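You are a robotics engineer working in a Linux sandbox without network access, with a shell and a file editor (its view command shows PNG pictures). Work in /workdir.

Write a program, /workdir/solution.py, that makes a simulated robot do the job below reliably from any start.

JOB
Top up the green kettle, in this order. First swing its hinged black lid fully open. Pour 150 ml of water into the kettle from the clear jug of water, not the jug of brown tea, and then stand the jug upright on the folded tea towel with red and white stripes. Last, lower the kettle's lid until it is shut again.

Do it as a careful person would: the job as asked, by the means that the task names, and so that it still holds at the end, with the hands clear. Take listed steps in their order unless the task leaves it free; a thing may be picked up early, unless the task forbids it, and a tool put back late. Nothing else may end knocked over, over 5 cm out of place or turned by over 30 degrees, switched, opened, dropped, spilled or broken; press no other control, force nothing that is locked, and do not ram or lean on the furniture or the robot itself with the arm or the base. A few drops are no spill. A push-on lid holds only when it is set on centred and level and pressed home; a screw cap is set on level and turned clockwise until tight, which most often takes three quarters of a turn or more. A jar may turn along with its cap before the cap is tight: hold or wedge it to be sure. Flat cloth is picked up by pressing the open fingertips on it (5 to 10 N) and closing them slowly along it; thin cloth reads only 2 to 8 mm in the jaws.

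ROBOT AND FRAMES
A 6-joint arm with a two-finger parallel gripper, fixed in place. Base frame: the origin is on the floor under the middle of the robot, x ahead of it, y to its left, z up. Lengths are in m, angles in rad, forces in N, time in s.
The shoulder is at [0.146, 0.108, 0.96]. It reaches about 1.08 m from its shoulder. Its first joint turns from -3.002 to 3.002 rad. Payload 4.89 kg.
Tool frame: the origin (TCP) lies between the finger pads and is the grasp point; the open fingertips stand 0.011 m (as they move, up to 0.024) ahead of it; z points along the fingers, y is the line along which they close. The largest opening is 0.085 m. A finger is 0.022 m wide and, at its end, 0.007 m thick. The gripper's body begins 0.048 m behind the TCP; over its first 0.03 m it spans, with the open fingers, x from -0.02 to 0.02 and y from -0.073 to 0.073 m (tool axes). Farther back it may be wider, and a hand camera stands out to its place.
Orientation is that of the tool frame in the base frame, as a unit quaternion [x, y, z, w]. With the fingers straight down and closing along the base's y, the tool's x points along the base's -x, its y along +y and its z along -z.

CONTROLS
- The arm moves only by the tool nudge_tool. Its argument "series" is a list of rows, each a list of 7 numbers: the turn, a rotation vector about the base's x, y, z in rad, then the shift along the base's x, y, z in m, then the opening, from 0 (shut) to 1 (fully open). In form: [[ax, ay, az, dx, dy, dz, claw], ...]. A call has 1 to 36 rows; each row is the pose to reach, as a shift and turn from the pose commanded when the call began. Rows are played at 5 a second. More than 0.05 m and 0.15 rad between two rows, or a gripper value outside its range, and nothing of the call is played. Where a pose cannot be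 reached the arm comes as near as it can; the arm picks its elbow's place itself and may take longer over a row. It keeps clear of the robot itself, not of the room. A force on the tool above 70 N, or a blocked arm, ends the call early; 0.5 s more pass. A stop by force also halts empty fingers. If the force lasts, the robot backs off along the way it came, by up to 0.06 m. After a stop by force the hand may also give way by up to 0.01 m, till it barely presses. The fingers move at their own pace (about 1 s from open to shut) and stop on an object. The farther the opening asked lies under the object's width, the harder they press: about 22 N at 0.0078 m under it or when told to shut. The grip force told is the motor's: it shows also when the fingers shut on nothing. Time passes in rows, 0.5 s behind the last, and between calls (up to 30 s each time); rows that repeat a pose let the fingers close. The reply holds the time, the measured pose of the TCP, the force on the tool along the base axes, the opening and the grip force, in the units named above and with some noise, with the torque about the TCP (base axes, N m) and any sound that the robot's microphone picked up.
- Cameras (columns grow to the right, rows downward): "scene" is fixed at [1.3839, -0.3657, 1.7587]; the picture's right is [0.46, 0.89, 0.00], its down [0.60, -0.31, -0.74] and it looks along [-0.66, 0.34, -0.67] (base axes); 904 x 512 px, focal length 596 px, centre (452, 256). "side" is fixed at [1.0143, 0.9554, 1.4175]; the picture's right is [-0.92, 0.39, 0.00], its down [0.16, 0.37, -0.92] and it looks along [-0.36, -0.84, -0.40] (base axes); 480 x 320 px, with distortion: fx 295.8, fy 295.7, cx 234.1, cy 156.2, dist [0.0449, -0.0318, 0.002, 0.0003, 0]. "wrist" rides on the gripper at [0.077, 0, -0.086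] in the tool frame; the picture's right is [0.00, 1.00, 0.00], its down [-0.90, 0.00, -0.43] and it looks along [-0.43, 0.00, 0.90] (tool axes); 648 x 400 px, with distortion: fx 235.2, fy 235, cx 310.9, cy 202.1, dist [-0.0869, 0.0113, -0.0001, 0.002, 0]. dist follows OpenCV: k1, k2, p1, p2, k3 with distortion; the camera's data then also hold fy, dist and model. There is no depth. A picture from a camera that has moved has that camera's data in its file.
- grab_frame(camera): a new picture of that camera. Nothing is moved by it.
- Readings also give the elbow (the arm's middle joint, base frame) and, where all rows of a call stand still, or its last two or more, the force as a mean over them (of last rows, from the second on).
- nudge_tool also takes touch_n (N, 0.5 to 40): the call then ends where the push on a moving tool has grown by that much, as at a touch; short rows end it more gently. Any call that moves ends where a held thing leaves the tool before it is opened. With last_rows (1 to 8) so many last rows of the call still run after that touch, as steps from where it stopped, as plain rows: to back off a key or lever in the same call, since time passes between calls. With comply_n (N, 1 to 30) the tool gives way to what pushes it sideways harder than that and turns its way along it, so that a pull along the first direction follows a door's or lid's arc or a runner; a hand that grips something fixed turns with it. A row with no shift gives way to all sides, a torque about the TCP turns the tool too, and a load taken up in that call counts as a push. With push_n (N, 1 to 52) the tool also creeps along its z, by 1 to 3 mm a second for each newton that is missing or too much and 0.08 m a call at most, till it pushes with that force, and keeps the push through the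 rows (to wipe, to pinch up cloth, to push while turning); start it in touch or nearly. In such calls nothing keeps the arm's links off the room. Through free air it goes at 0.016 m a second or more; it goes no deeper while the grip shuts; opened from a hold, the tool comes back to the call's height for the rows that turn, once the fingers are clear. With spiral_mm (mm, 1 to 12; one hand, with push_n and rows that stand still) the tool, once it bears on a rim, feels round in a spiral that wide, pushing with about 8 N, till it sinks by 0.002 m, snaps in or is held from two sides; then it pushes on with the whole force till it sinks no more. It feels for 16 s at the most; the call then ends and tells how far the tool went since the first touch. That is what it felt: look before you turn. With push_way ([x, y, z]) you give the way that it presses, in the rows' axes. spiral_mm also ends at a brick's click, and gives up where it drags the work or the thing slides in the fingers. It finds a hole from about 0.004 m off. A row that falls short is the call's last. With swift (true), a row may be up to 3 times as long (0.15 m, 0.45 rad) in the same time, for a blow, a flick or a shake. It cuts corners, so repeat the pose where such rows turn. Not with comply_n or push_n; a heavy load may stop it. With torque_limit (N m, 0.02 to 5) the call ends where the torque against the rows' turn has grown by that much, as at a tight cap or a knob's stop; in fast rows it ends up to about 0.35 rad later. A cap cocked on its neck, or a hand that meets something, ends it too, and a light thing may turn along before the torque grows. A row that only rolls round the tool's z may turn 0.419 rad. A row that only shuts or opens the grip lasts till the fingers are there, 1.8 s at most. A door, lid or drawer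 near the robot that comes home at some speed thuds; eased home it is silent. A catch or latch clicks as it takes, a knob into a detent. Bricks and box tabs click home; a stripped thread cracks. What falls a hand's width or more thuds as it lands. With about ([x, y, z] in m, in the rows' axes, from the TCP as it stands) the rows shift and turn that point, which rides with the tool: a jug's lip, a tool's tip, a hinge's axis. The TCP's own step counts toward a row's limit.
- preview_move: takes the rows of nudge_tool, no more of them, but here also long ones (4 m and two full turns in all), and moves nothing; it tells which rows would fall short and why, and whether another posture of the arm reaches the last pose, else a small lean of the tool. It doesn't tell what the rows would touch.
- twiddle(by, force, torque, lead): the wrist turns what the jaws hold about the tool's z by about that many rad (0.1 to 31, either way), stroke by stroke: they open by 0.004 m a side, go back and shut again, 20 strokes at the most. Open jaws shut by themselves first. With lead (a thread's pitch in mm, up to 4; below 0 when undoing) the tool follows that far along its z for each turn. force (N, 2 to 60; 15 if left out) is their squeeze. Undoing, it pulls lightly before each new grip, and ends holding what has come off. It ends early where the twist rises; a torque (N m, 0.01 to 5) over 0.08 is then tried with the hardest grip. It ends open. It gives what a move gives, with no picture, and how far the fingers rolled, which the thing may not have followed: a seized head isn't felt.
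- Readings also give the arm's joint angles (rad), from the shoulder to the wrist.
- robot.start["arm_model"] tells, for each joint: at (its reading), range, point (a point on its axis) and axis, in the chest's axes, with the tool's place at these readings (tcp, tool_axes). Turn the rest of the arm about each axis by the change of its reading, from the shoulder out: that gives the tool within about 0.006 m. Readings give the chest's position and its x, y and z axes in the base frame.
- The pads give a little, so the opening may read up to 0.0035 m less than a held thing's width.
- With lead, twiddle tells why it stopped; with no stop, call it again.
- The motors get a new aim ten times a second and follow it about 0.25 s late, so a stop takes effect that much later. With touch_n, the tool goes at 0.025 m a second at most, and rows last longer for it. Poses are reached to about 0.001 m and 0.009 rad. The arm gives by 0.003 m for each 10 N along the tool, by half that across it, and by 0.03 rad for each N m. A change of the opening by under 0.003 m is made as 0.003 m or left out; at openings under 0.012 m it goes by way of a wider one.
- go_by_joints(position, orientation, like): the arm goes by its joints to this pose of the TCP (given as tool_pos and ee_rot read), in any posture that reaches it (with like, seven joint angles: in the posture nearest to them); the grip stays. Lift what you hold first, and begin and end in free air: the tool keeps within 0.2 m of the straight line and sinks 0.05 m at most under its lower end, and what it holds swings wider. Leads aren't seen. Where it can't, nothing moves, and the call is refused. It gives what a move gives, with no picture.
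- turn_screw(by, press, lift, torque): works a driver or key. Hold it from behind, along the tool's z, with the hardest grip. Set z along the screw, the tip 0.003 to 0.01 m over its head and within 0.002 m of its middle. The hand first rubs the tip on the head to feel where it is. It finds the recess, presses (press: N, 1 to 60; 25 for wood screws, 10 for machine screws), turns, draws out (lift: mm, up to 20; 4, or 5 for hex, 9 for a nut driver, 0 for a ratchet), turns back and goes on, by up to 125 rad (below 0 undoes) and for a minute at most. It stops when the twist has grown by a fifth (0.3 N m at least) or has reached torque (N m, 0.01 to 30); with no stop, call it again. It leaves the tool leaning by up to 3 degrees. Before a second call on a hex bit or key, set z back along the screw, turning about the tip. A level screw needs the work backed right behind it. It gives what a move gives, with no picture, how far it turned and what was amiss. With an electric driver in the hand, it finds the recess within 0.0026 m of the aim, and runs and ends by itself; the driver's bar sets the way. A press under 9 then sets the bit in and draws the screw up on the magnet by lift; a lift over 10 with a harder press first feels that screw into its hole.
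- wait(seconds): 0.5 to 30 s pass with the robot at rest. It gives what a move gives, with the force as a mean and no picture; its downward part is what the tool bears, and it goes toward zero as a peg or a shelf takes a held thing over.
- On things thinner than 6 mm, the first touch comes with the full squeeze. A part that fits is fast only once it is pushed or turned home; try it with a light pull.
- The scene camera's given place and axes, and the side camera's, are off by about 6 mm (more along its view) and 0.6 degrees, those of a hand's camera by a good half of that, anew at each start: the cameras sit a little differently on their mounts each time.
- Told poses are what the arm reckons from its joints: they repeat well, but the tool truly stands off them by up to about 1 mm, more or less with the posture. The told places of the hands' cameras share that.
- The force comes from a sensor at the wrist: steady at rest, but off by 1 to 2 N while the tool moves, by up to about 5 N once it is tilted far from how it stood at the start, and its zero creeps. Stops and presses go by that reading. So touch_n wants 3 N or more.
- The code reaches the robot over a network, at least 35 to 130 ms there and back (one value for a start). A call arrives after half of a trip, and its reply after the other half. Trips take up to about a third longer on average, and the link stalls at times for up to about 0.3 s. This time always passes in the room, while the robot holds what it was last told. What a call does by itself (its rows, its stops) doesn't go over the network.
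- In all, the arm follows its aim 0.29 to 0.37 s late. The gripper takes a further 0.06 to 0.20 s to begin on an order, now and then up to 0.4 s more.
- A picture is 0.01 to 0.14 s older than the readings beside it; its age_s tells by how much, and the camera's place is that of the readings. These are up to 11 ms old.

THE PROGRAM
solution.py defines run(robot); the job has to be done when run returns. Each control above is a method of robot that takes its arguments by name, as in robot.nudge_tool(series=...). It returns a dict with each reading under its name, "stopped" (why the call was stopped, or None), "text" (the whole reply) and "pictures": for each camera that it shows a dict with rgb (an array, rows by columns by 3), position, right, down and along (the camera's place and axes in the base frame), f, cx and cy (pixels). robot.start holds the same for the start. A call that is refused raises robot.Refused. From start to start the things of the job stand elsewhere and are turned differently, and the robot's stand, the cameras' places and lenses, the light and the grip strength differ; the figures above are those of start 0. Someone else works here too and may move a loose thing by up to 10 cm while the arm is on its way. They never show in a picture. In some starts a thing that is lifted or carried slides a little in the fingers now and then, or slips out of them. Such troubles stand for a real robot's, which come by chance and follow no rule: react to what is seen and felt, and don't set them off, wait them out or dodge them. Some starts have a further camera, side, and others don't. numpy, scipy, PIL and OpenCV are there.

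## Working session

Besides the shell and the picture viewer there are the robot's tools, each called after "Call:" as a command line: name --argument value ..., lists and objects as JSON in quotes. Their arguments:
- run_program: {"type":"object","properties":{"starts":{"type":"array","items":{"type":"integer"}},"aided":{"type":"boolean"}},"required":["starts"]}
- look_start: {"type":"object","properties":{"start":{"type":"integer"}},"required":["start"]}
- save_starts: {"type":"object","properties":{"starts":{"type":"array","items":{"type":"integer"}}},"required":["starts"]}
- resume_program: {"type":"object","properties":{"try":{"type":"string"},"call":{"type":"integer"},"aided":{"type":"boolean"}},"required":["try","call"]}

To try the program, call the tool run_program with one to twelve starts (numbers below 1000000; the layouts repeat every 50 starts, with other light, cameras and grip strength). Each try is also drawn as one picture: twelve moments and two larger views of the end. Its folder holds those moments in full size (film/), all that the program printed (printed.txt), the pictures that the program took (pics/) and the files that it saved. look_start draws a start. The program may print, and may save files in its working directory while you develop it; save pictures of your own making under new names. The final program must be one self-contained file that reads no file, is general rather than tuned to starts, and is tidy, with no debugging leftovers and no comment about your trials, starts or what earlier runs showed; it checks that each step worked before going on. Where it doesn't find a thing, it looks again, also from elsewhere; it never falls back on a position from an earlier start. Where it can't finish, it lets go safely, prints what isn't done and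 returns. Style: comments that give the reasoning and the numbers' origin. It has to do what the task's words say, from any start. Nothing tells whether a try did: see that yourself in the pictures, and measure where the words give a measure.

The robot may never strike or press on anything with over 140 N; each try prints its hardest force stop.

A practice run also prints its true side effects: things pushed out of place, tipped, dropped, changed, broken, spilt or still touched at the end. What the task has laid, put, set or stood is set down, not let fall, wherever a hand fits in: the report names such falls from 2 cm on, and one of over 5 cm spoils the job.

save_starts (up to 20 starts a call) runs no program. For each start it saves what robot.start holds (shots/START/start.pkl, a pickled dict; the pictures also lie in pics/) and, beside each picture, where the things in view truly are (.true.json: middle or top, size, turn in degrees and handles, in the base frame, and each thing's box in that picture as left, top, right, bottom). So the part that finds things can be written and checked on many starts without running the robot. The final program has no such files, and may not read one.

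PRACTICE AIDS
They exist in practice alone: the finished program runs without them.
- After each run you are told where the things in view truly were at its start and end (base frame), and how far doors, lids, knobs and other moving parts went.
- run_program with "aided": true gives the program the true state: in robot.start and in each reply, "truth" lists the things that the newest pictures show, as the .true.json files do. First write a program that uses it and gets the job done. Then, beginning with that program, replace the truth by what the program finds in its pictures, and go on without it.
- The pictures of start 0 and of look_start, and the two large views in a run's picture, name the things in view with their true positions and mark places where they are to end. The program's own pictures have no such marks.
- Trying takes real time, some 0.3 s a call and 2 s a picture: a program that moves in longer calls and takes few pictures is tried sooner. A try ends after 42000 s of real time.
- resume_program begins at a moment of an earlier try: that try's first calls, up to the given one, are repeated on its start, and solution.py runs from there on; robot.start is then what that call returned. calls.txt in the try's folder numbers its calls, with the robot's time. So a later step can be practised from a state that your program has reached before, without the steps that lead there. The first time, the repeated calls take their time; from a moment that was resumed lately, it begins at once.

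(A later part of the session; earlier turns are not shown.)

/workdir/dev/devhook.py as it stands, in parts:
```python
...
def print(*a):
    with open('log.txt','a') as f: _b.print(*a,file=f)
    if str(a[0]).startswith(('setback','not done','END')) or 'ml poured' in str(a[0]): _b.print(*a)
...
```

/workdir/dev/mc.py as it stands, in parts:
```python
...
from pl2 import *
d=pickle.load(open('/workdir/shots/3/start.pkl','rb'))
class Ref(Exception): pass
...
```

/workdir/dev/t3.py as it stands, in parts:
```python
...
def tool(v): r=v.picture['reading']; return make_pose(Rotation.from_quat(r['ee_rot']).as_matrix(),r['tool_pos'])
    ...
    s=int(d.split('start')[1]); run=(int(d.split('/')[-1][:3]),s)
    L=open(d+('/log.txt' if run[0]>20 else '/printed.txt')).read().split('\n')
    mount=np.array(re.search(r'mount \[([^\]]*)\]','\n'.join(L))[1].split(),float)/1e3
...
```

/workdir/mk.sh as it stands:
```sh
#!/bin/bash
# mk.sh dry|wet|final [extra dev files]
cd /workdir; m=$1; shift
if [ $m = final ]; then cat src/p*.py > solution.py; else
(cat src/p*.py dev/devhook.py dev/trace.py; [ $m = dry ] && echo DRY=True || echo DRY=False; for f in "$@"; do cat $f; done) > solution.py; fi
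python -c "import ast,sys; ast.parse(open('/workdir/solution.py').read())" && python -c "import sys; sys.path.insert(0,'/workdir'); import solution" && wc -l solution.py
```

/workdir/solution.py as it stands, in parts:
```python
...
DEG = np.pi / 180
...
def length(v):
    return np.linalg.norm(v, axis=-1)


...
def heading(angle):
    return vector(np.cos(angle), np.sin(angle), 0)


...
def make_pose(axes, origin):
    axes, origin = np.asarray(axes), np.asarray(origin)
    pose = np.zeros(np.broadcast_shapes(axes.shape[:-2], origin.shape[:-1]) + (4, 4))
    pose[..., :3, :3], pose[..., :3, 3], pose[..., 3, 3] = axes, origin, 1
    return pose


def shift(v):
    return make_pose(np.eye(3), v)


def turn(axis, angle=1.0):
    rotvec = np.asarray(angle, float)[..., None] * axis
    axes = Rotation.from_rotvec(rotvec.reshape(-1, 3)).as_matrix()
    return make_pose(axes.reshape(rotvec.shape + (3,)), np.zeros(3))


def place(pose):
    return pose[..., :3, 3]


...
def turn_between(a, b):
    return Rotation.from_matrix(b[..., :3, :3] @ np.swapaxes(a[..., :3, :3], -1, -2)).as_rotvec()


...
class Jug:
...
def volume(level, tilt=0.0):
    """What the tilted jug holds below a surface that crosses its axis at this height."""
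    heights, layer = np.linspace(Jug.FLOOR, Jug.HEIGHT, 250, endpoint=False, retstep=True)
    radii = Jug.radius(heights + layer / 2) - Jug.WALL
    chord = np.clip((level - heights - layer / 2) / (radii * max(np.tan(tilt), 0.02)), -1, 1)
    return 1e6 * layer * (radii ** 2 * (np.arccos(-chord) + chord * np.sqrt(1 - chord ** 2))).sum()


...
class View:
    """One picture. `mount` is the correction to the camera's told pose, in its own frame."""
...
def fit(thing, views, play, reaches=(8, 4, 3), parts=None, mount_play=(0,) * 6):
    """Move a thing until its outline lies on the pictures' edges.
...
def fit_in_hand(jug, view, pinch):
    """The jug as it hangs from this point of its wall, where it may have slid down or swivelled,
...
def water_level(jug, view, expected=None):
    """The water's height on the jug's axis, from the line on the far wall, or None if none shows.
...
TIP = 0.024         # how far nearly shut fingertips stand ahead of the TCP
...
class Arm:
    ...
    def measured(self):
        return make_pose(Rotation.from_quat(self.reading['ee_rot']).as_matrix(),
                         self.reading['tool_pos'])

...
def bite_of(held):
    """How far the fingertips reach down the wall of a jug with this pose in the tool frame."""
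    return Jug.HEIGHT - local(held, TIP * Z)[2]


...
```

View /workdir/runs/028_start20/film.png

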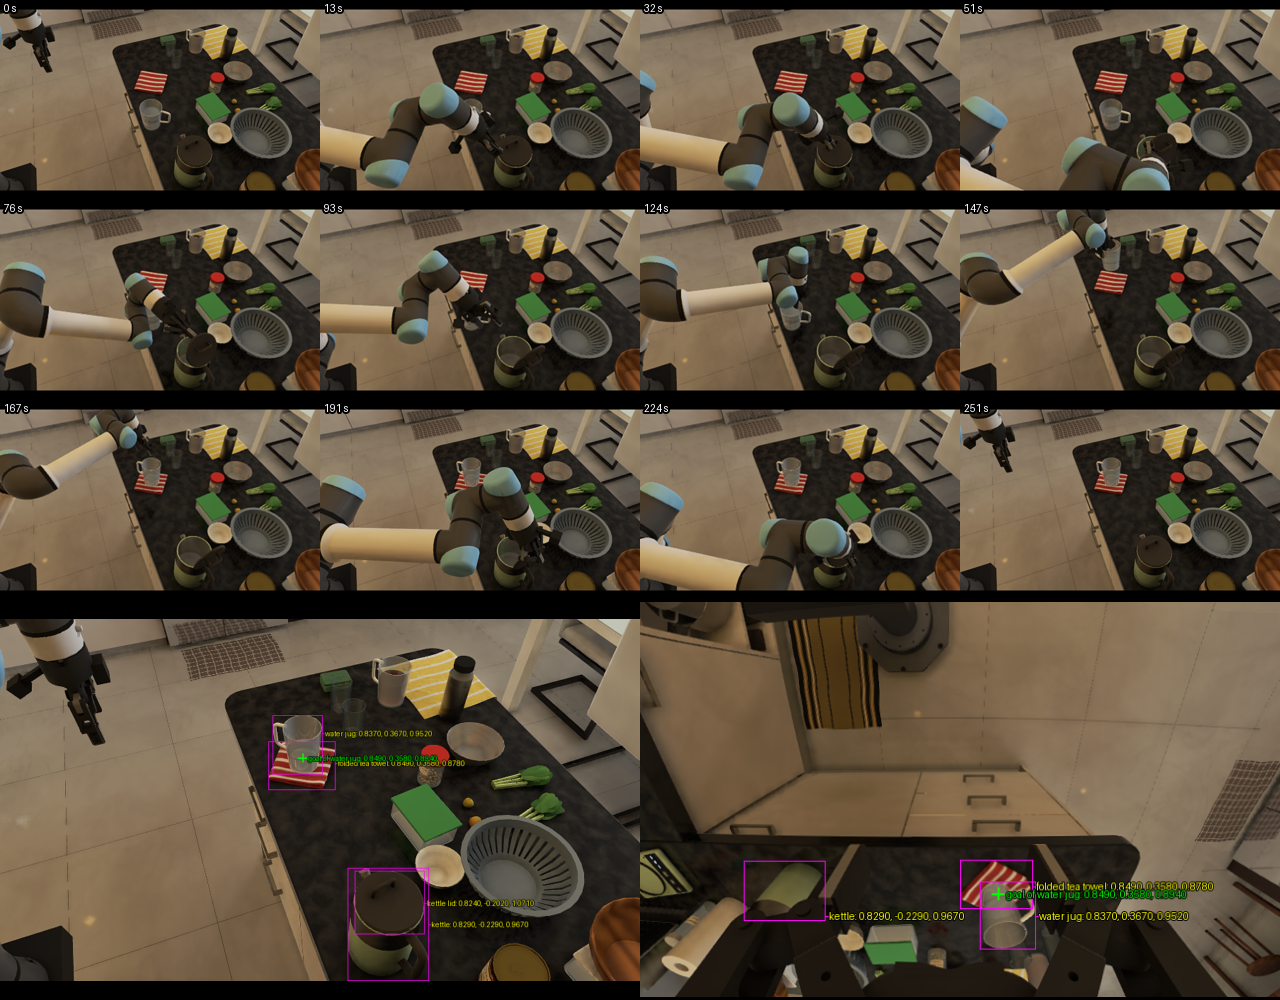

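```bash
cd /workdir && cp solution.py solution_028.py && ls runs/028_start20 runs/028_start20/film runs/028_start20/pics | head -120; sed -n 55,100p runs/028_start20/calls.txt | cut -c1-220
```

```text
runs/028_start20:
calls.txt
film
film.png
pics
printed.txt
solution.py

runs/028_start20/film:
00_0s.png
01_13s.png
02_32s.png
03_51s.png
04_76s.png
05_93s.png
06_124s.png
07_147s.png
08_167s.png
09_191s.png
10_224s.png
11_251s.png

runs/028_start20/pics:
000_scene.json
000_scene.png
000_side.json
000_side.png
000_wrist.json
000_wrist.png
003_wrist.json
003_wrist.png
007_wrist.json
007_wrist.png
008_scene.json
008_scene.png
009_side.json
009_side.png
013_wrist.json
013_wrist.png
017_wrist.json
017_wrist.png
021_wrist.json
021_wrist.png
026_wrist.json
026_wrist.png
030_wrist.json
030_wrist.png
040_wrist.json
040_wrist.png
044_wrist.json
044_wrist.png
049_wrist.json
049_wrist.png
053_wrist.json
053_wrist.png
061_wrist.json
061_wrist.png
065_wrist.json
065_wrist.png
069_wrist.json
069_wrist.png
072_wrist.json
072_wrist.png
078_wrist.json
078_wrist.png
081_wrist.json
081_wrist.png
084_wrist.json
084_wrist.png
087_wrist.json
087_wrist.png
088_scene.json
088_scene.png
089_side.json
089_side.png
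091_wrist.json
091_wrist.png
095_wrist.json
095_wrist.png
098_wrist.json
098_wrist.png
099_scene.json
099_scene.png
100_side.json
100_side.png
109_wrist.json
109_wrist.png
113_wrist.json
113_wrist.png
116_wrist.json
116_wrist.png
120_wrist.json
120_wrist.png
124_wrist.json
124_wrist.png
128_wrist.json
128_wrist.png
129_scene.json
129_scene.png
130_side.json
130_side.png
137_wrist.json
137_wrist.png
140_wrist.json
140_wrist.png
145_wrist.json
145_wrist.png
148_wrist.json
148_wrist.png
159_wrist.json
159_wrist.png
162_wrist.json
162_wrist.png
55 101.5 s nudge_tool
56 102.6 s wait
57 102.7 s grab_frame
58 110.6 s nudge_tool
59 115.8 s nudge_tool
60 116.9 s wait
61 117.0 s grab_frame
62 121.2 s nudge_tool
63 122.2 s wait
64 122.3 s grab_frame
65 123.9 s nudge_tool
66 124.0 s grab_frame
67 127.0 s nudge_tool
68 129.3 s nudge_tool
69 129.4 s grab_frame
70 129.7 s grab_frame
71 129.7 s grab_frame
72 132.7 s nudge_tool
73 132.8 s grab_frame
74 138.3 s nudge_tool
75 141.3 s nudge_tool
76 141.4 s grab_frame
77 147.4 s nudge_tool
78 147.4 s grab_frame
79 147.7 s grab_frame
80 147.8 s grab_frame
81 150.3 s nudge_tool
82 154.2 s nudge_tool
83 155.8 s nudge_tool
84 158.5 s nudge_tool
85 160.7 s nudge_tool
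86 162.5 s nudge_tool
87 163.6 s wait
88 163.6 s grab_frame
89 166.8 s nudge_tool
90 167.9 s wait
91 168.0 s grab_frame
92 172.4 s nudge_tool
93 173.4 s wait
94 173.5 s grab_frame
95 177.1 s nudge_tool
96 178.2 s wait
97 178.2 s grab_frame
98 181.6 s nudge_tool
99 185.0 s nudge_tool
100 186.1 s wait
```

```bash
cd /workdir && cat > dev/ends.py <<'E'
import sys,glob,cv2,numpy as np
run=sys.argv[1]; ims=[]
for d in sorted(glob.glob(f'/workdir/runs/{run}_start*'),key=lambda s:int(s.split('start')[-1])):
    im=cv2.imread(sorted(glob.glob(d+'/film/*.png'))[-1]); im=cv2.resize(im,(480,272),interpolation=cv2.INTER_AREA)
    im=np.clip(im*(200/np.percentile(im,97)),0,255).astype(np.uint8)
    cv2.putText(im,d.split('_')[-1],(150,20),0,.6,(0,255,255),2); ims.append(im)
while len(ims)%3: ims.append(ims[0]*0)
cv2.imwrite('/workdir/v/ends.png',np.vstack([np.hstack(ims[i:i+3]) for i in range(0,len(ims),3)]))
E
python dev/ends.py 028; python - <<'E'
import cv2,numpy as np
d='/workdir/runs/028_start20/pics/'
ims=[cv2.imread(d+f'{n:03d}_wrist.png') for n in (87,91,95,98)]
cv2.imwrite('/workdir/v/wl.png',np.vstack([np.hstack(ims[:2]),np.hstack(ims[2:])]))
E
```

```text
(no output)
```

View /workdir/v/ends.png

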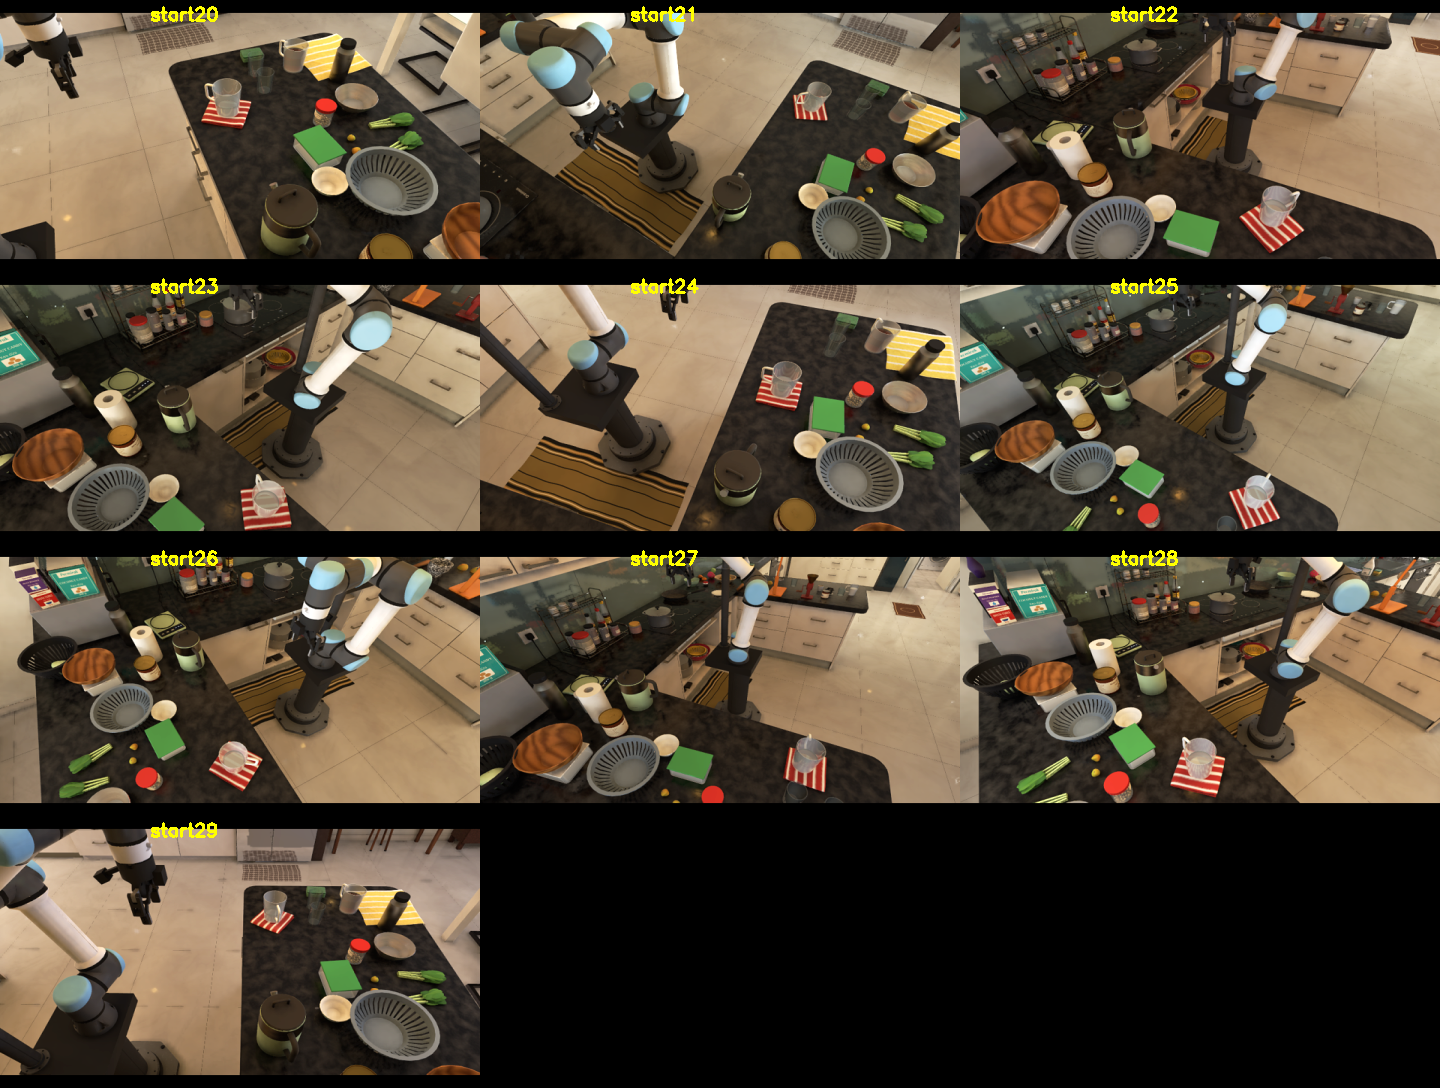

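Call:
run_program --starts '[130,231,1332,4433,15534,26635,137736,248837,559938,770039]'

```text
start 130: the program ran to its end; ended at 201 s after 104 calls; force stops 0; side effects: none; picture: runs/029_start130/film.png
truly, at the start (base frame, m): kettle lid middle [0.79, -0.348, 1.071], turned to -0.0 degrees (shut 0.0, open 95.0); water jug middle [0.897, 0.224, 0.935], turned 1.0 degrees; kettle middle [0.766, -0.336, 0.967], turned 154.0 degrees; folded tea towel middle [0.793, 0.474, 0.878], turned 137.0 degrees
truly, at the end (base frame, m): kettle lid middle [0.79, -0.348, 1.071], turned to -0.0 degrees (shut 0.0, open 95.0); water jug middle [0.801, 0.464, 0.952], turned -43.0 degrees; kettle middle [0.766, -0.336, 0.967], turned 154.0 degrees; folded tea towel middle [0.793, 0.474, 0.878], turned 137.0 degrees
truly, parts that move: kettle lid turns from 0 (shut) to 95 (open) degrees: -0 at the start, -0 to 95 on the way, -0 at the end; kettle hundred degree key slides from 0 (shut) to 3 (open) mm: -0 at the start, -0 to -0 on the way, -0 at the end; kettle eighty five degree key slides from 0 (shut) to 3 (open) mm: -0 at the start, -0 to -0 on the way, -0 at the end; kettle forty five degree key slides from 0 (shut) to 3 (open) mm: -0 at the start, -0 to -0 on the way, -0 at the end; peninsula top drawer slides from 0 (shut) to 450 (open) mm: 0 at the start, 0 to 0 on the way, 0 at the end
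done: opening the kettle's lid
147 ml poured
done: pouring 150 ml
done: standing the jug on the towel
done: shutting the lid

start 231: the program ran to its end; ended at 203 s after 103 calls; force stops 0; side effects: none; picture: runs/029_start231/film.png
truly, at the start (base frame, m): kettle lid middle [0.74, -0.321, 1.071], turned to -0.0 degrees (shut 0.0, open 95.0); water jug middle [0.723, 0.138, 0.935], turned -145.0 degrees; kettle middle [0.734, -0.295, 0.967], turned 103.0 degrees; folded tea towel middle [0.762, 0.353, 0.878], turned 173.0 degrees
truly, at the end (base frame, m): kettle lid middle [0.741, -0.32, 1.071], turned to -0.0 degrees (shut 0.0, open 95.0); water jug middle [0.745, 0.344, 0.952], turned -156.0 degrees; kettle middle [0.733, -0.293, 0.967], turned 105.0 degrees; folded tea towel middle [0.762, 0.353, 0.878], turned 173.0 degrees
truly, parts that move: kettle lid turns from 0 (shut) to 95 (open) degrees: -0 at the start, -0 to 95 on the way, -0 at the end; kettle hundred degree key slides from 0 (shut) to 3 (open) mm: -0 at the start, -0 to -0 on the way, -0 at the end; kettle eighty five degree key slides from 0 (shut) to 3 (open) mm: -0 at the start, -0 to -0 on the way, -0 at the end; kettle forty five degree key slides from 0 (shut) to 3 (open) mm: -0 at the start, -0 to -0 on the way, -0 at the end; peninsula top drawer slides from 0 (shut) to 450 (open) mm: 0 at the start, 0 to 0 on the way, 0 at the end
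done: opening the kettle's lid
151 ml poured
done: pouring 150 ml
done: standing the jug on the towel
done: shutting the lid

start 1332: the program ran to its end; ended at 198 s after 102 calls; force stops 0; side effects: none; picture: runs/029_start1332/film.png
truly, at the start (base frame, m): kettle lid middle [0.812, -0.245, 1.071], turned to -0.0 degrees (shut 0.0, open 95.0); water jug middle [0.849, -0.047, 0.935], turned -174.0 degrees; kettle middle [0.797, -0.268, 0.967], turned -122.0 degrees; folded tea towel middle [0.865, 0.14, 0.878], turned -175.0 degrees
truly, at the end (base frame, m): kettle lid middle [0.812, -0.246, 1.071], turned to -0.0 degrees (shut 0.0, open 95.0); water jug middle [0.844, 0.13, 0.952], turned -157.0 degrees; kettle middle [0.797, -0.268, 0.967], turned -123.0 degrees; folded tea towel middle [0.865, 0.14, 0.878], turned -175.0 degrees
truly, parts that move: kettle lid turns from 0 (shut) to 95 (open) degrees: -0 at the start, -0 to 95 on the way, -0 at the end; kettle hundred degree key slides from 0 (shut) to 3 (open) mm: -0 at the start, -0 to -0 on the way, -0 at the end; kettle eighty five degree key slides from 0 (shut) to 3 (open) mm: -0 at the start, -0 to -0 on the way, -0 at the end; kettle forty five degree key slides from 0 (shut) to 3 (open) mm: -0 at the start, -0 to -0 on the way, -0 at the end
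done: opening the kettle's lid
152 ml poured
done: pouring 150 ml
done: standing the jug on the towel
done: shutting the lid

start 4433: the program ran to its end; ended at 192 s after 101 calls; force stops 0; side effects: none; picture: runs/029_start4433/film.png
truly, at the start (base frame, m): kettle lid middle [0.677, -0.31, 1.071], turned to -0.0 degrees (shut 0.0, open 95.0); water jug middle [0.742, -0.057, 0.935], turned 4.0 degrees; kettle middle [0.697, -0.291, 0.967], turned 44.0 degrees; folded tea towel middle [0.708, 0.226, 0.878], turned 45.0 degrees
truly, at the end (base frame, m): kettle lid middle [0.678, -0.309, 1.071], turned to -0.0 degrees (shut 0.0, open 95.0); water jug middle [0.697, 0.243, 0.952], turned 119.0 degrees; kettle middle [0.697, -0.29, 0.967], turned 45.0 degrees; folded tea towel middle [0.708, 0.226, 0.878], turned 45.0 degrees
truly, parts that move: kettle lid turns from 0 (shut) to 95 (open) degrees: -0 at the start, -0 to 95 on the way, -0 at the end; kettle hundred degree key slides from 0 (shut) to 3 (open) mm: -0 at the start, -0 to -0 on the way, -0 at the end; kettle eighty five degree key slides from 0 (shut) to 3 (open) mm: -0 at the start, -0 to -0 on the way, -0 at the end; kettle forty five degree key slides from 0 (shut) to 3 (open) mm: -0 at the start, -0 to -0 on the way, -0 at the end; peninsula top drawer slides from 0 (shut) to 450 (open) mm: 0 at the start, 0 to 0 on the way, 0 at the end
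done: opening the kettle's lid
148 ml poured
done: pouring 150 ml
done: standing the jug on the towel
done: shutting the lid

start 15534: the program ran to its end; ended at 253 s after 135 calls; force stops 0; side effects: none; picture: runs/029_start15534/film.png
truly, at the start (base frame, m): kettle lid middle [0.71, -0.284, 1.071], turned to -0.0 degrees (shut 0.0, open 95.0); water jug middle [0.768, 0.057, 0.935], turned -65.0 degrees; kettle middle [0.73, -0.303, 0.967], turned -44.0 degrees; folded tea towel middle [0.742, 0.469, 0.878], turned 101.0 degrees
truly, at the end (base frame, m): kettle lid middle [0.71, -0.285, 1.071], turned to -0.0 degrees (shut 0.0, open 95.0); water jug middle [0.748, 0.443, 0.952], turned -82.0 degrees; kettle middle [0.73, -0.303, 0.967], turned -43.0 degrees; folded tea towel middle [0.742, 0.469, 0.878], turned 101.0 degrees
truly, parts that move: kettle lid turns from 0 (shut) to 95 (open) degrees: -0 at the start, -0 to 95 on the way, -0 at the end; kettle hundred degree key slides from 0 (shut) to 3 (open) mm: -0 at the start, -0 to -0 on the way, -0 at the end; kettle eighty five degree key slides from 0 (shut) to 3 (open) mm: -0 at the start, -0 to -0 on the way, -0 at the end; kettle forty five degree key slides from 0 (shut) to 3 (open) mm: -0 at the start, -0 to -0 on the way, -0 at the end; peninsula top drawer slides from 0 (shut) to 450 (open) mm: 0 at the start, 0 to 0 on the way, 0 at the end
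done: opening the kettle's lid
143 ml poured
done: pouring 150 ml
done: standing the jug on the towel
done: shutting the lid

start 26635: the program ran to its end; ended at 243 s after 134 calls; force stops 0; side effects: none; picture: runs/029_start26635/film.png
truly, at the start (base frame, m): kettle lid middle [0.726, -0.267, 1.071], turned to -0.0 degrees (shut 0.0, open 95.0); water jug middle [0.803, -0.008, 0.935], turned -175.0 degrees; kettle middle [0.751, -0.256, 0.967], turned 24.0 degrees; folded tea towel middle [0.815, 0.519, 0.878], turned 171.0 degrees
truly, at the end (base frame, m): kettle lid middle [0.727, -0.266, 1.071], turned to -0.0 degrees (shut 0.0, open 95.0); water jug middle [0.776, 0.52, 0.952], turned 157.0 degrees; kettle middle [0.751, -0.254, 0.967], turned 25.0 degrees; folded tea towel middle [0.815, 0.519, 0.878], turned 171.0 degrees
truly, parts that move: kettle lid turns from 0 (shut) to 95 (open) degrees: -0 at the start, -0 to 95 on the way, -0 at the end; kettle hundred degree key slides from 0 (shut) to 3 (open) mm: -0 at the start, -0 to -0 on the way, -0 at the end; kettle eighty five degree key slides from 0 (shut) to 3 (open) mm: -0 at the start, -0 to -0 on the way, -0 at the end; kettle forty five degree key slides from 0 (shut) to 3 (open) mm: -0 at the start, -0 to -0 on the way, -0 at the end
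done: opening the kettle's lid
152 ml poured
done: pouring 150 ml
done: standing the jug on the towel
done: shutting the lid

start 137736: the program ran to its end; ended at 191 s after 106 calls; force stops 0; side effects: none; picture: runs/029_start137736/film.png
truly, at the start (base frame, m): kettle lid middle [0.715, -0.278, 1.071], turned to -0.0 degrees (shut 0.0, open 95.0); water jug middle [0.763, -0.085, 0.935], turned 58.0 degrees; kettle middle [0.706, -0.304, 0.967], turned -109.0 degrees; folded tea towel middle [0.686, 0.273, 0.878], turned -147.0 degrees
truly, at the end (base frame, m): kettle lid middle [0.715, -0.278, 1.071], turned to -0.0 degrees (shut 0.0, open 95.0); water jug middle [0.672, 0.29, 0.952], turned 120.0 degrees; kettle middle [0.707, -0.304, 0.967], turned -108.0 degrees; folded tea towel middle [0.686, 0.273, 0.878], turned -147.0 degrees
truly, parts that move: kettle lid turns from 0 (shut) to 95 (open) degrees: -0 at the start, -0 to 95 on the way, -0 at the end; kettle eighty five degree key slides from 0 (shut) to 3 (open) mm: -0 at the start, -0 to -0 on the way, -0 at the end; kettle hundred degree key slides from 0 (shut) to 3 (open) mm: -0 at the start, -0 to -0 on the way, -0 at the end; kettle forty five degree key slides from 0 (shut) to 3 (open) mm: -0 at the start, -0 to -0 on the way, -0 at the end; peninsula top drawer slides from 0 (shut) to 450 (open) mm: 0 at the start, 0 to 0 on the way, 0 at the end
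done: opening the kettle's lid
147 ml poured
done: pouring 150 ml
done: standing the jug on the towel
done: shutting the lid

start 248837: the program ran to its end; ended at 249 s after 132 calls; force stops 0; side effects: none; picture: runs/029_start248837/film.png
truly, at the start (base frame, m): kettle lid middle [0.702, -0.288, 1.071], turned to -0.0 degrees (shut 0.0, open 95.0); water jug middle [0.733, -0.052, 0.935], turned -116.0 degrees; kettle middle [0.729, -0.288, 0.967], turned 1.0 degrees; folded tea towel middle [0.752, 0.407, 0.878], turned 155.0 degrees
truly, at the end (base frame, m): kettle lid middle [0.701, -0.288, 1.071], turned to -0.0 degrees (shut 0.0, open 95.0); water jug middle [0.741, 0.426, 0.952], turned 129.0 degrees; kettle middle [0.729, -0.287, 0.967], turned 2.0 degrees; folded tea towel middle [0.752, 0.407, 0.878], turned 155.0 degrees
truly, parts that move: kettle lid turns from 0 (shut) to 95 (open) degrees: -0 at the start, -0 to 95 on the way, -0 at the end; kettle hundred degree key slides from 0 (shut) to 3 (open) mm: -0 at the start, -0 to -0 on the way, -0 at the end; kettle eighty five degree key slides from 0 (shut) to 3 (open) mm: -0 at the start, -0 to -0 on the way, -0 at the end; kettle forty five degree key slides from 0 (shut) to 3 (open) mm: -0 at the start, -0 to -0 on the way, -0 at the end; peninsula top drawer slides from 0 (shut) to 450 (open) mm: 0 at the start, 0 to 0 on the way, 0 at the end
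done: opening the kettle's lid
144 ml poured
done: pouring 150 ml
done: standing the jug on the towel
done: shutting the lid

start 559938: the program ran to its end; ended at 218 s after 102 calls; force stops 0; side effects: none; picture: runs/029_start559938/film.png
truly, at the start (base frame, m): kettle lid middle [0.767, -0.373, 1.071], turned to -0.0 degrees (shut 0.0, open 95.0); water jug middle [0.761, 0.114, 0.935], turned -47.0 degrees; kettle middle [0.741, -0.368, 0.967], turned 168.0 degrees; folded tea towel middle [0.805, 0.319, 0.878], turned 112.0 degrees
truly, at the end (base frame, m): kettle lid middle [0.767, -0.375, 1.071], turned to -0.0 degrees (shut 0.0, open 95.0); water jug middle [0.798, 0.338, 0.952], turned 117.0 degrees; kettle middle [0.741, -0.368, 0.967], turned 166.0 degrees; folded tea towel middle [0.805, 0.319, 0.878], turned 112.0 degrees
truly, parts that move: kettle lid turns from 0 (shut) to 95 (open) degrees: -0 at the start, -0 to 95 on the way, -0 at the end; kettle hundred degree key slides from 0 (shut) to 3 (open) mm: -0 at the start, -0 to -0 on the way, -0 at the end; kettle eighty five degree key slides from 0 (shut) to 3 (open) mm: -0 at the start, -0 to -0 on the way, -0 at the end; kettle forty five degree key slides from 0 (shut) to 3 (open) mm: -0 at the start, -0 to -0 on the way, -0 at the end; peninsula top drawer slides from 0 (shut) to 450 (open) mm: 0 at the start, 0 to 0 on the way, 0 at the end
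done: opening the kettle's lid
151 ml poured
done: pouring 150 ml
done: standing the jug on the towel
done: shutting the lid

start 770039: the program ran to its end; ended at 199 s after 101 calls; force stops 0; side effects: none; picture: runs/029_start770039/film.png
truly, at the start (base frame, m): kettle lid middle [0.701, -0.282, 1.071], turned to -0.0 degrees (shut 0.0, open 95.0); water jug middle [0.659, -0.045, 0.935], turned 91.0 degrees; kettle middle [0.69, -0.307, 0.967], turned -115.0 degrees; folded tea towel middle [0.748, 0.429, 0.878], turned -110.0 degrees
truly, at the end (base frame, m): kettle lid middle [0.701, -0.285, 1.071], turned to -0.0 degrees (shut 0.0, open 95.0); water jug middle [0.728, 0.42, 0.952], turned -148.0 degrees; kettle middle [0.689, -0.31, 0.967], turned -114.0 degrees; folded tea towel middle [0.748, 0.429, 0.878], turned -110.0 degrees
truly, parts that move: kettle lid turns from 0 (shut) to 95 (open) degrees: -0 at the start, -0 to 95 on the way, -0 at the end; kettle hundred degree key slides from 0 (shut) to 3 (open) mm: -0 at the start, -0 to -0 on the way, -0 at the end; kettle eighty five degree key slides from 0 (shut) to 3 (open) mm: -0 at the start, -0 to -0 on the way, -0 at the end; kettle forty five degree key slides from 0 (shut) to 3 (open) mm: -0 at the start, -0 to -0 on the way, -0 at the end
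done: opening the kettle's lid
144 ml poured
done: pouring 150 ml
done: standing the jug on the towel
done: shutting the lid
```

```bash
cd /workdir && python dev/ends.py 029; cat runs/028_start21/pics/003_wrist.json; echo; ls runs/028_start21/pics/*wrist.png | xargs -n1 basename | tr '\n' ' '; head -5 runs/028_start21/calls.txt
```

```text
000_wrist.png 004_wrist.png 007_wrist.png 013_wrist.png 017_wrist.png 021_wrist.png 026_wrist.png 030_wrist.png 041_wrist.png 045_wrist.png 049_wrist.png 052_wrist.png 058_wrist.png 062_wrist.png 064_wrist.png 068_wrist.png 072_wrist.png 076_wrist.png 079_wrist.png 091_wrist.png 094_wrist.png 098_wrist.png 101_wrist.png 106_wrist.png 110_wrist.png 123_wrist.png 126_wrist.png 1 4.5 s nudge_tool
2 5.6 s wait
3 5.6 s grab_frame
4 8.7 s nudge_tool
5 9.8 s waitcat: runs/028_start21/pics/003_wrist.json: No such file or directory
```

View /workdir/v/ends.png

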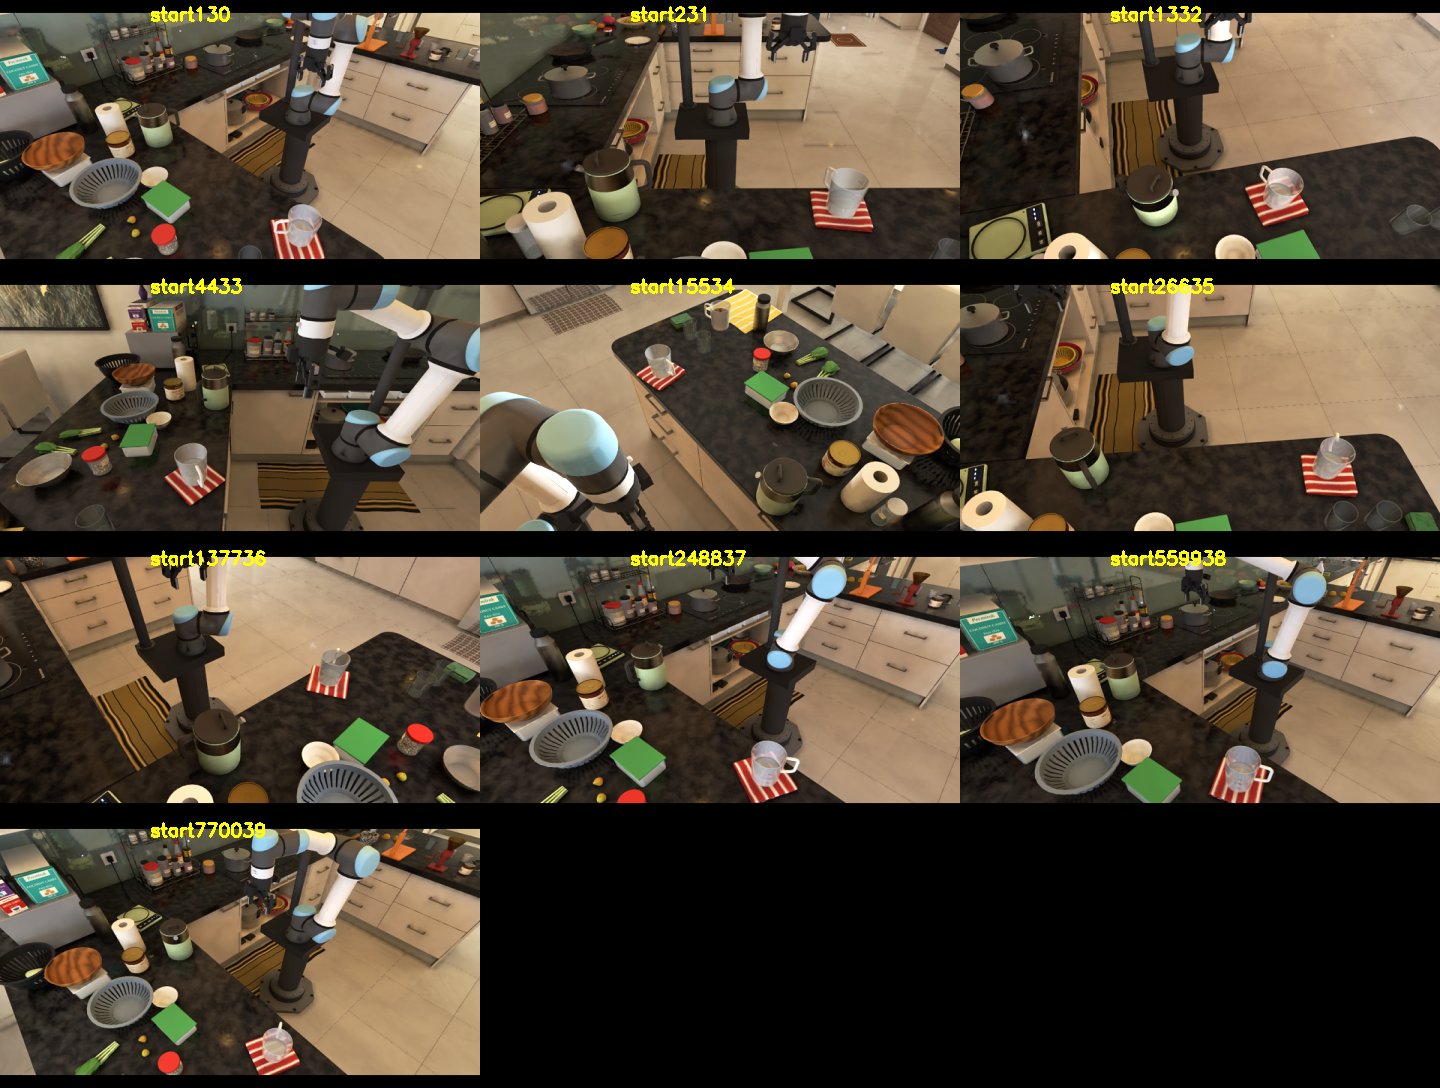

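```bash
cd /workdir && cat runs/028_start21/pics/004_wrist.json; echo; python - <<'E'
import cv2,numpy as np,glob
fs=sorted(glob.glob('/workdir/runs/028_start21/pics/*wrist.png'))[10:22]
ims=[]
for f in fs:
    im=cv2.resize(cv2.imread(f),(432,267)); cv2.putText(im,f[-13:-10],(5,20),0,.7,(0,255,255),2); ims.append(im)
cv2.imwrite('/workdir/v/wl.png',np.vstack([np.hstack(ims[i:i+3]) for i in range(0,12,3)]))
E
grep -n "grab_frame\|wait" runs/028_start21/calls.txt | cut -d: -f2 | tr '\n' ';'
```

```text
{"position": [0.4701, 0.2504, 1.3508], "right": [-0.0008, 1.0, -0.0033], "down": [0.6458, 0.0031, 0.7635], "along": [0.7635, -0.0016, -0.6458], "f": 235.2, "cx": 310.9, "cy": 202.1, "fy": 235.0, "dist": [-0.0869, 0.0113, -0.0001, 0.002, 0], "model": "radial", "age_s": 0.022}
2 5.6 s wait;3 5.6 s grab_frame;5 9.8 s wait;6 9.8 s grab_frame;7 9.9 s grab_frame;8 10.0 s grab_frame;10 16.2 s wait;11 16.2 s grab_frame;13 21.2 s wait;14 21.3 s grab_frame;16 26.2 s wait;17 26.3 s grab_frame;20 33.0 s wait;21 33.1 s grab_frame;23 37.5 s wait;24 37.5 s grab_frame;32 56.0 s wait;33 56.1 s grab_frame;35 61.9 s wait;36 61.9 s grab_frame;38 66.4 s wait;39 66.4 s grab_frame;41 70.6 s wait;42 70.6 s grab_frame;45 83.0 s wait;46 83.1 s grab_frame;48 88.4 s wait;49 88.5 s grab_frame;51 90.2 s grab_frame;54 96.9 s grab_frame;55 97.1 s grab_frame;56 97.2 s grab_frame;58 100.0 s grab_frame;61 108.4 s grab_frame;63 113.7 s grab_frame;64 113.9 s grab_frame;65 114.0 s grab_frame;72 129.1 s wait;73 129.2 s grab_frame;75 132.9 s wait;76 133.0 s grab_frame;78 138.7 s wait;79 138.8 s grab_frame;81 143.3 s wait;82 143.4 s grab_frame;85 149.9 s wait;86 149.9 s grab_frame;88 154.3 s wait;89 154.3 s grab_frame;99 176.2 s wait;100 176.2 s grab_frame;102 182.0 s wait;103 182.0 s grab_frame;
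```

View /workdir/v/wl.png

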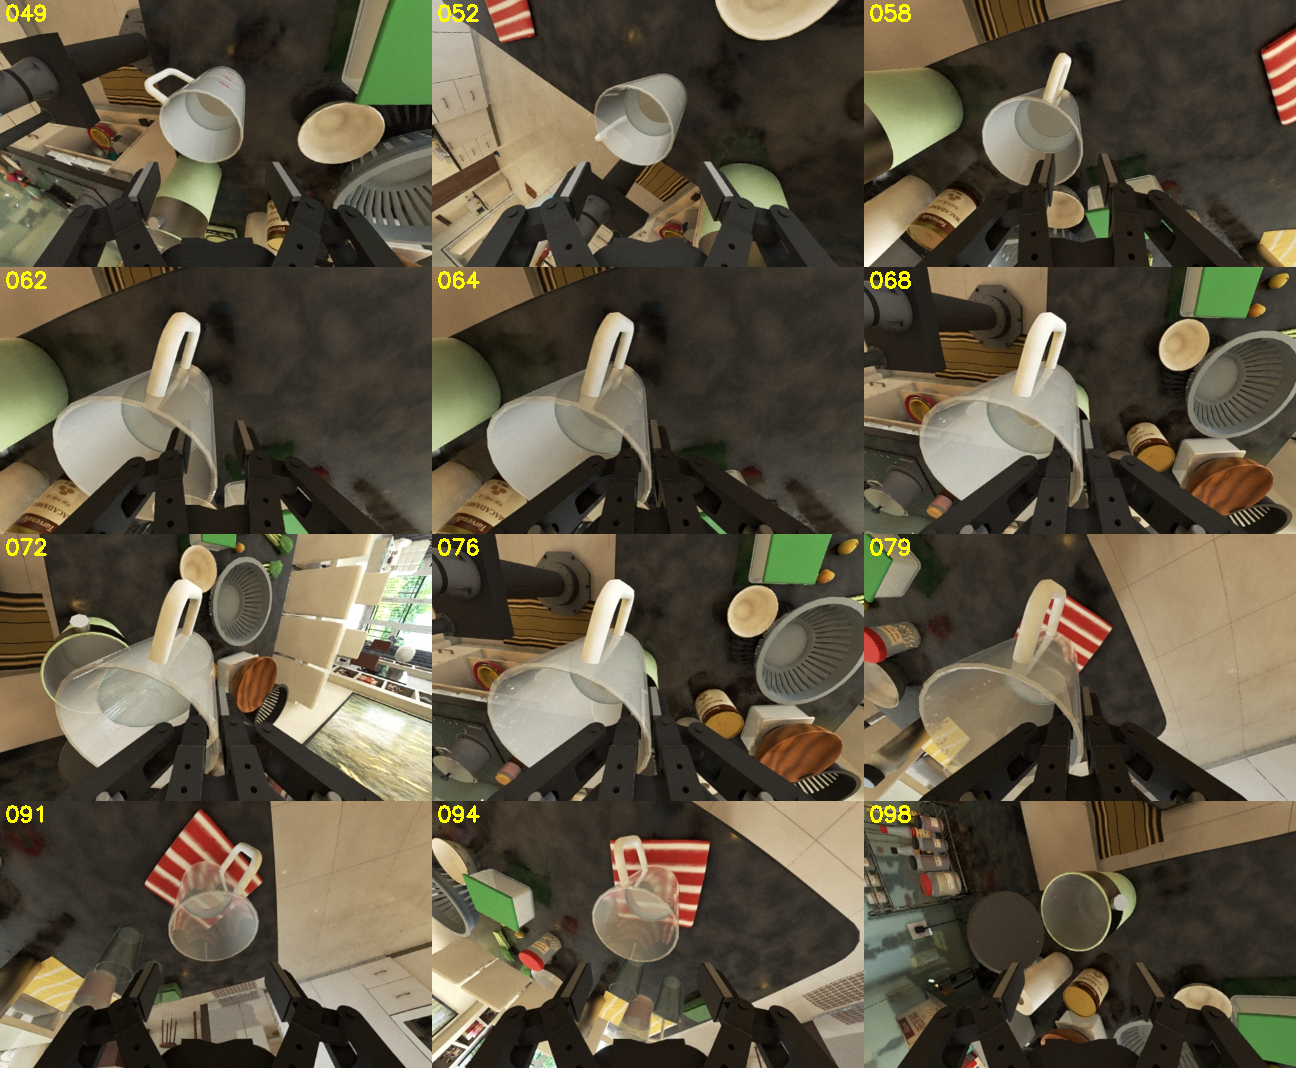

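```bash
cd /workdir && cat > dev/audit.py <<'E'
import sys,glob,json,pickle; sys.path.insert(0,'/workdir')
from solution import *
T={20:(.775,.078,-34,.837,.367,132),21:(.717,.001,147,.72,.414,-140),22:(.787,.038,-122,.865,.373,141),23:(.712,.045,-149,.691,.271,-114),24:(.717,-.04,2,.806,.142,173),25:(.781,-.052,-133,.785,.506,178),26:(.73,.011,104,.79,.369,142),27:(.805,.073,-138,.798,.542,-173),28:(.794,-.034,-122,.856,.276,-84),29:(.723,.075,-150,.746,.531,-80),
130:(.897,.224,1,.801,.464,-43),231:(.723,.138,-145,.745,.344,-156),1332:(.849,-.047,-174,.844,.13,-157),4433:(.742,-.057,4,.697,.243,119),15534:(.768,.057,-65,.748,.443,-82),26635:(.803,-.008,-175,.776,.52,157),137736:(.763,-.085,58,.672,.29,120),248837:(.733,-.052,-116,.741,.426,129),559938:(.761,.114,-47,.798,.338,117),770039:(.659,-.045,91,.728,.42,-148)}
exec(open('/workdir/dev/audit_more.py').read()) if glob.glob('/workdir/dev/audit_more.py') else 0
s0=pickle.load(open('/workdir/shots/3/start.pkl','rb'))
CAM=np.linalg.inv(make_pose(Rotation.from_quat(s0['ee_rot']).as_matrix(),s0['tool_pos']))@View(s0['pictures']['wrist']).told
def tj(x,y,a,z): return Jug(shift(np.array([x,y,z])-.0207*heading(a*DEG))@turn(Z,a*DEG))
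def V(f,o,m=np.zeros(6)):
    p=json.load(open(f[:-3]+'json')); p['rgb']=cv2.imread(f)[...,::-1]; return View(p,o,m)
for run in sys.argv[1:]:
  for d in sorted(glob.glob(f'/workdir/runs/{run}_start*'),key=lambda s:int(s.split('start')[-1])):
    n=int(d.split('start')[-1]); calls=[l.split()[-1] for l in open(d+'/calls.txt')]
    pics=[f for f in sorted(glob.glob(d+'/pics/*.png')) if '/000_' not in f]
    g=[i for i,c in enumerate(calls) if c=='grab_frame']; assert len(g)==len(pics)
    W=[(f,calls[i-1]!='wait') for f,i in zip(pics,g) if 'wrist' in f]
    ih=[i for i,(f,h) in enumerate(W) if h]
    pre=[V(W[i][0],o) for i,o in zip(range(ih[0]-4,ih[0]),(.085,.085,.036,.036))]
    j0=fit(tj(*T[n][:3],.87),pre,[.001,.001,.0005,0,0,.02,0],(12,8,4,3),mount_play=np.repeat([.005,.006],3)); m=pre[0].mount
    post=[V(W[i][0],.085,m) for i in (ih[-1]+1,ih[-1]+2)]
    j1=fit(tj(*T[n][3:],.887),post,[.003,.003,.003,.01,.01,.02,0],(8,4,3))
    a=[volume(l) for v in pre[:2] if (l:=water_level(j0,v))]; b=[volume(l) for v in post if (l:=water_level(j1,v))]
    held=None; bs=[]
    for i in ih:
        v=V(W[i][0],.005,m); tool=v.told@np.linalg.inv(CAM)
        if held is None: held=h0=np.linalg.inv(tool)@j0.pose
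        j,sh=fit_in_hand(Jug(tool@held),v,place(tool@shift(TIP/2*Z))); held=np.linalg.inv(tool)@j.pose; bs.append(f'{bite_of(held)*1e3:.0f}/{length(turn_between(h0,held))/DEG:.0f}°')
    pr=[l.strip() for l in open(d+'/printed.txt') if 'ml poured' in l]
    print(n,np.round(a),np.round(b),'standing diff %.0f'%(min(a)-min(b) if b else np.nan),pr,'bite mm/turn',*bs)
E
python dev/audit.py 028 029
```

```text
20 [434. 428.] [279. 275.] standing diff 153 ['153 ml poured'] bite mm/turn 47/0° 47/1° 47/0° 47/1° 47/1°
21 [350. 348.] [195. 195.] standing diff 153 ['155 ml poured'] bite mm/turn 53/0° 53/0° 53/0° 53/0° 53/0°
22 [415. 418.] [260. 267.] standing diff 155 ['152 ml poured'] bite mm/turn 49/0° 49/1° 48/0° 49/1° 49/1°
23 [404. 403.] [258. 254.] standing diff 149 ['150 ml poured'] bite mm/turn 51/0° 49/1° 49/1° 49/1° 44/2°
24 [368. 371.] [221. 226.] standing diff 147 ['146 ml poured'] bite mm/turn 52/0° 50/1° 49/1° 49/1° 49/1°
25 [373. 367.] [222. 220.] standing diff 147 ['147 ml poured'] bite mm/turn 52/0° 52/0° 52/0° 52/0° 52/1°
26 [362. 359.] [212. 216.] standing diff 147 ['146 ml poured'] bite mm/turn 53/0° 53/1° 53/1° 53/1° 53/1°
27 [430. 424.] [284. 273.] standing diff 151 ['143 ml poured'] bite mm/turn 46/0° 46/0° 47/0° 46/0° 46/0°
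28 [428. 427.] [272. 273.] standing diff 154 ['143 ml poured'] bite mm/turn 48/0° 48/1° 48/1° 48/1° 48/1°
29 [383. 381.] [225. 229.] standing diff 155 ['144 ml poured'] bite mm/turn 52/0° 52/0° 52/0° 52/0° 52/0°
130 [377. 376.] [226. 222.] standing diff 154 ['147 ml poured'] bite mm/turn 52/0° 52/1° 52/1° 52/0° 52/1° 51/1°
231 [368. 363.] [212. 217.] standing diff 151 ['151 ml poured'] bite mm/turn 52/0° 52/0° 52/0° 52/0° 51/1°
1332 [336. 337.] [184. 186.] standing diff 152 ['152 ml poured'] bite mm/turn 52/0° 52/0° 52/0° 51/0° 51/0°
4433 [453. 453.] [302. 304.] standing diff 150 ['148 ml poured'] bite mm/turn 44/0° 44/1° 44/1° 44/1° 43/1°
15534 [435. 436.] [290. 293.] standing diff 146 ['143 ml poured'] bite mm/turn 46/0° 46/1° 46/1° 46/1° 46/1°
26635 [413. 410.] [258. 258.] standing diff 152 ['152 ml poured'] bite mm/turn 50/0° 50/1° 48/0° 48/1° 47/1°
137736 [455. 455.] [305. 304.] standing diff 151 ['147 ml poured'] bite mm/turn 43/0° 43/1° 43/1° 44/1° 42/2° 35/2°
248837 [391. 394.] [242. 250.] standing diff 149 ['144 ml poured'] bite mm/turn 52/0° 52/1° 52/1° 52/0° 52/1°
559938 [412. 409.] [258. 254.] standing diff 155 ['151 ml poured'] bite mm/turn 50/0° 50/0° 50/0° 50/0° 48/1°
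770039 [369. 369.] [223. 217.] standing diff 152 ['144 ml poured'] bite mm/turn 52/0° 51/1° 51/1° 51/1° 50/1°
```

```bash
cd /workdir && cat dev/faults.py; echo -----; cat dev/faults2.py; ./mk.sh wet dev/faults2.py; ls runs | grep ^027
```

```text
# ---- development only: a wrong belief stands in for a moved thing
_done=set(); _rng=None
def _once(k):
    if k in _done: return False
    _done.add(k); return True
def _off(j,k,d):
    global _rng
    _rng=_rng or np.random.default_rng(int(j.arm.robot.start['pictures']['wrist']['rgb'].sum()))
    v=d*heading(_rng.uniform(0,6.28)); print('setback (injected)',k,v*1000); return v
def _mv(j,k,th,d): return replace(th,pose=moved(th.pose,_off(j,k,d),Z*_rng.uniform(-.3,.3)))
_mk=Job.measure_kettle
def _mk2(j):
    if _once('A1'): j.kettle=_mv(j,'A1',j.kettle,0.09)
    _mk(j)
    if _once('A2'): j.kettle=_mv(j,'A2',j.kettle,_rng.uniform(.02,.07))
Job.measure_kettle=_mk2
_mj=Job.measure_jug
def _mj2(j):
    if _once('B1'): j.jug=_mv(j,'B1',j.jug,0.09)
    r=_mj(j)
    if _once('B2'): j.jug=_mv(j,'B2',j.jug,_rng.uniform(.015,.08))
    return r
Job.measure_jug=_mj2
_ct=Job.carry_to_towel
def _ct2(j):
    if _once('C'): j.towel=j.towel+_off(j,'C',0.08)
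    return _ct(j)
Job.carry_to_towel=_ct2
-----
# ---- development only: the jug leaves the hand as it is lifted; a short first pour; kettle misplaced at the pour
_done=set()
def _once(k):
    if k in _done: return False
    _done.add(k); return True
_tr=Job.travel
def _tr2(j,*g):
    if j.lift is not None and _once('slip'):
        print('setback (injected) slip'); j.arm.grip(0.02)
        try: return _tr(j,*g)
        finally: j.arm.grip(0)
    return _tr(j,*g)
Job.travel=_tr2
_tp=Job.tip
def _tp2(j,p,a):
    if _once('short'): _tp(j,p,a-15); j.water-=15
    else: _tp(j,p,a)
Job.tip=_tp2
1732 solution.py
027_start105
027_start54
027_start59
027_start61
027_start64
027_start67
027_start68
027_start69
```

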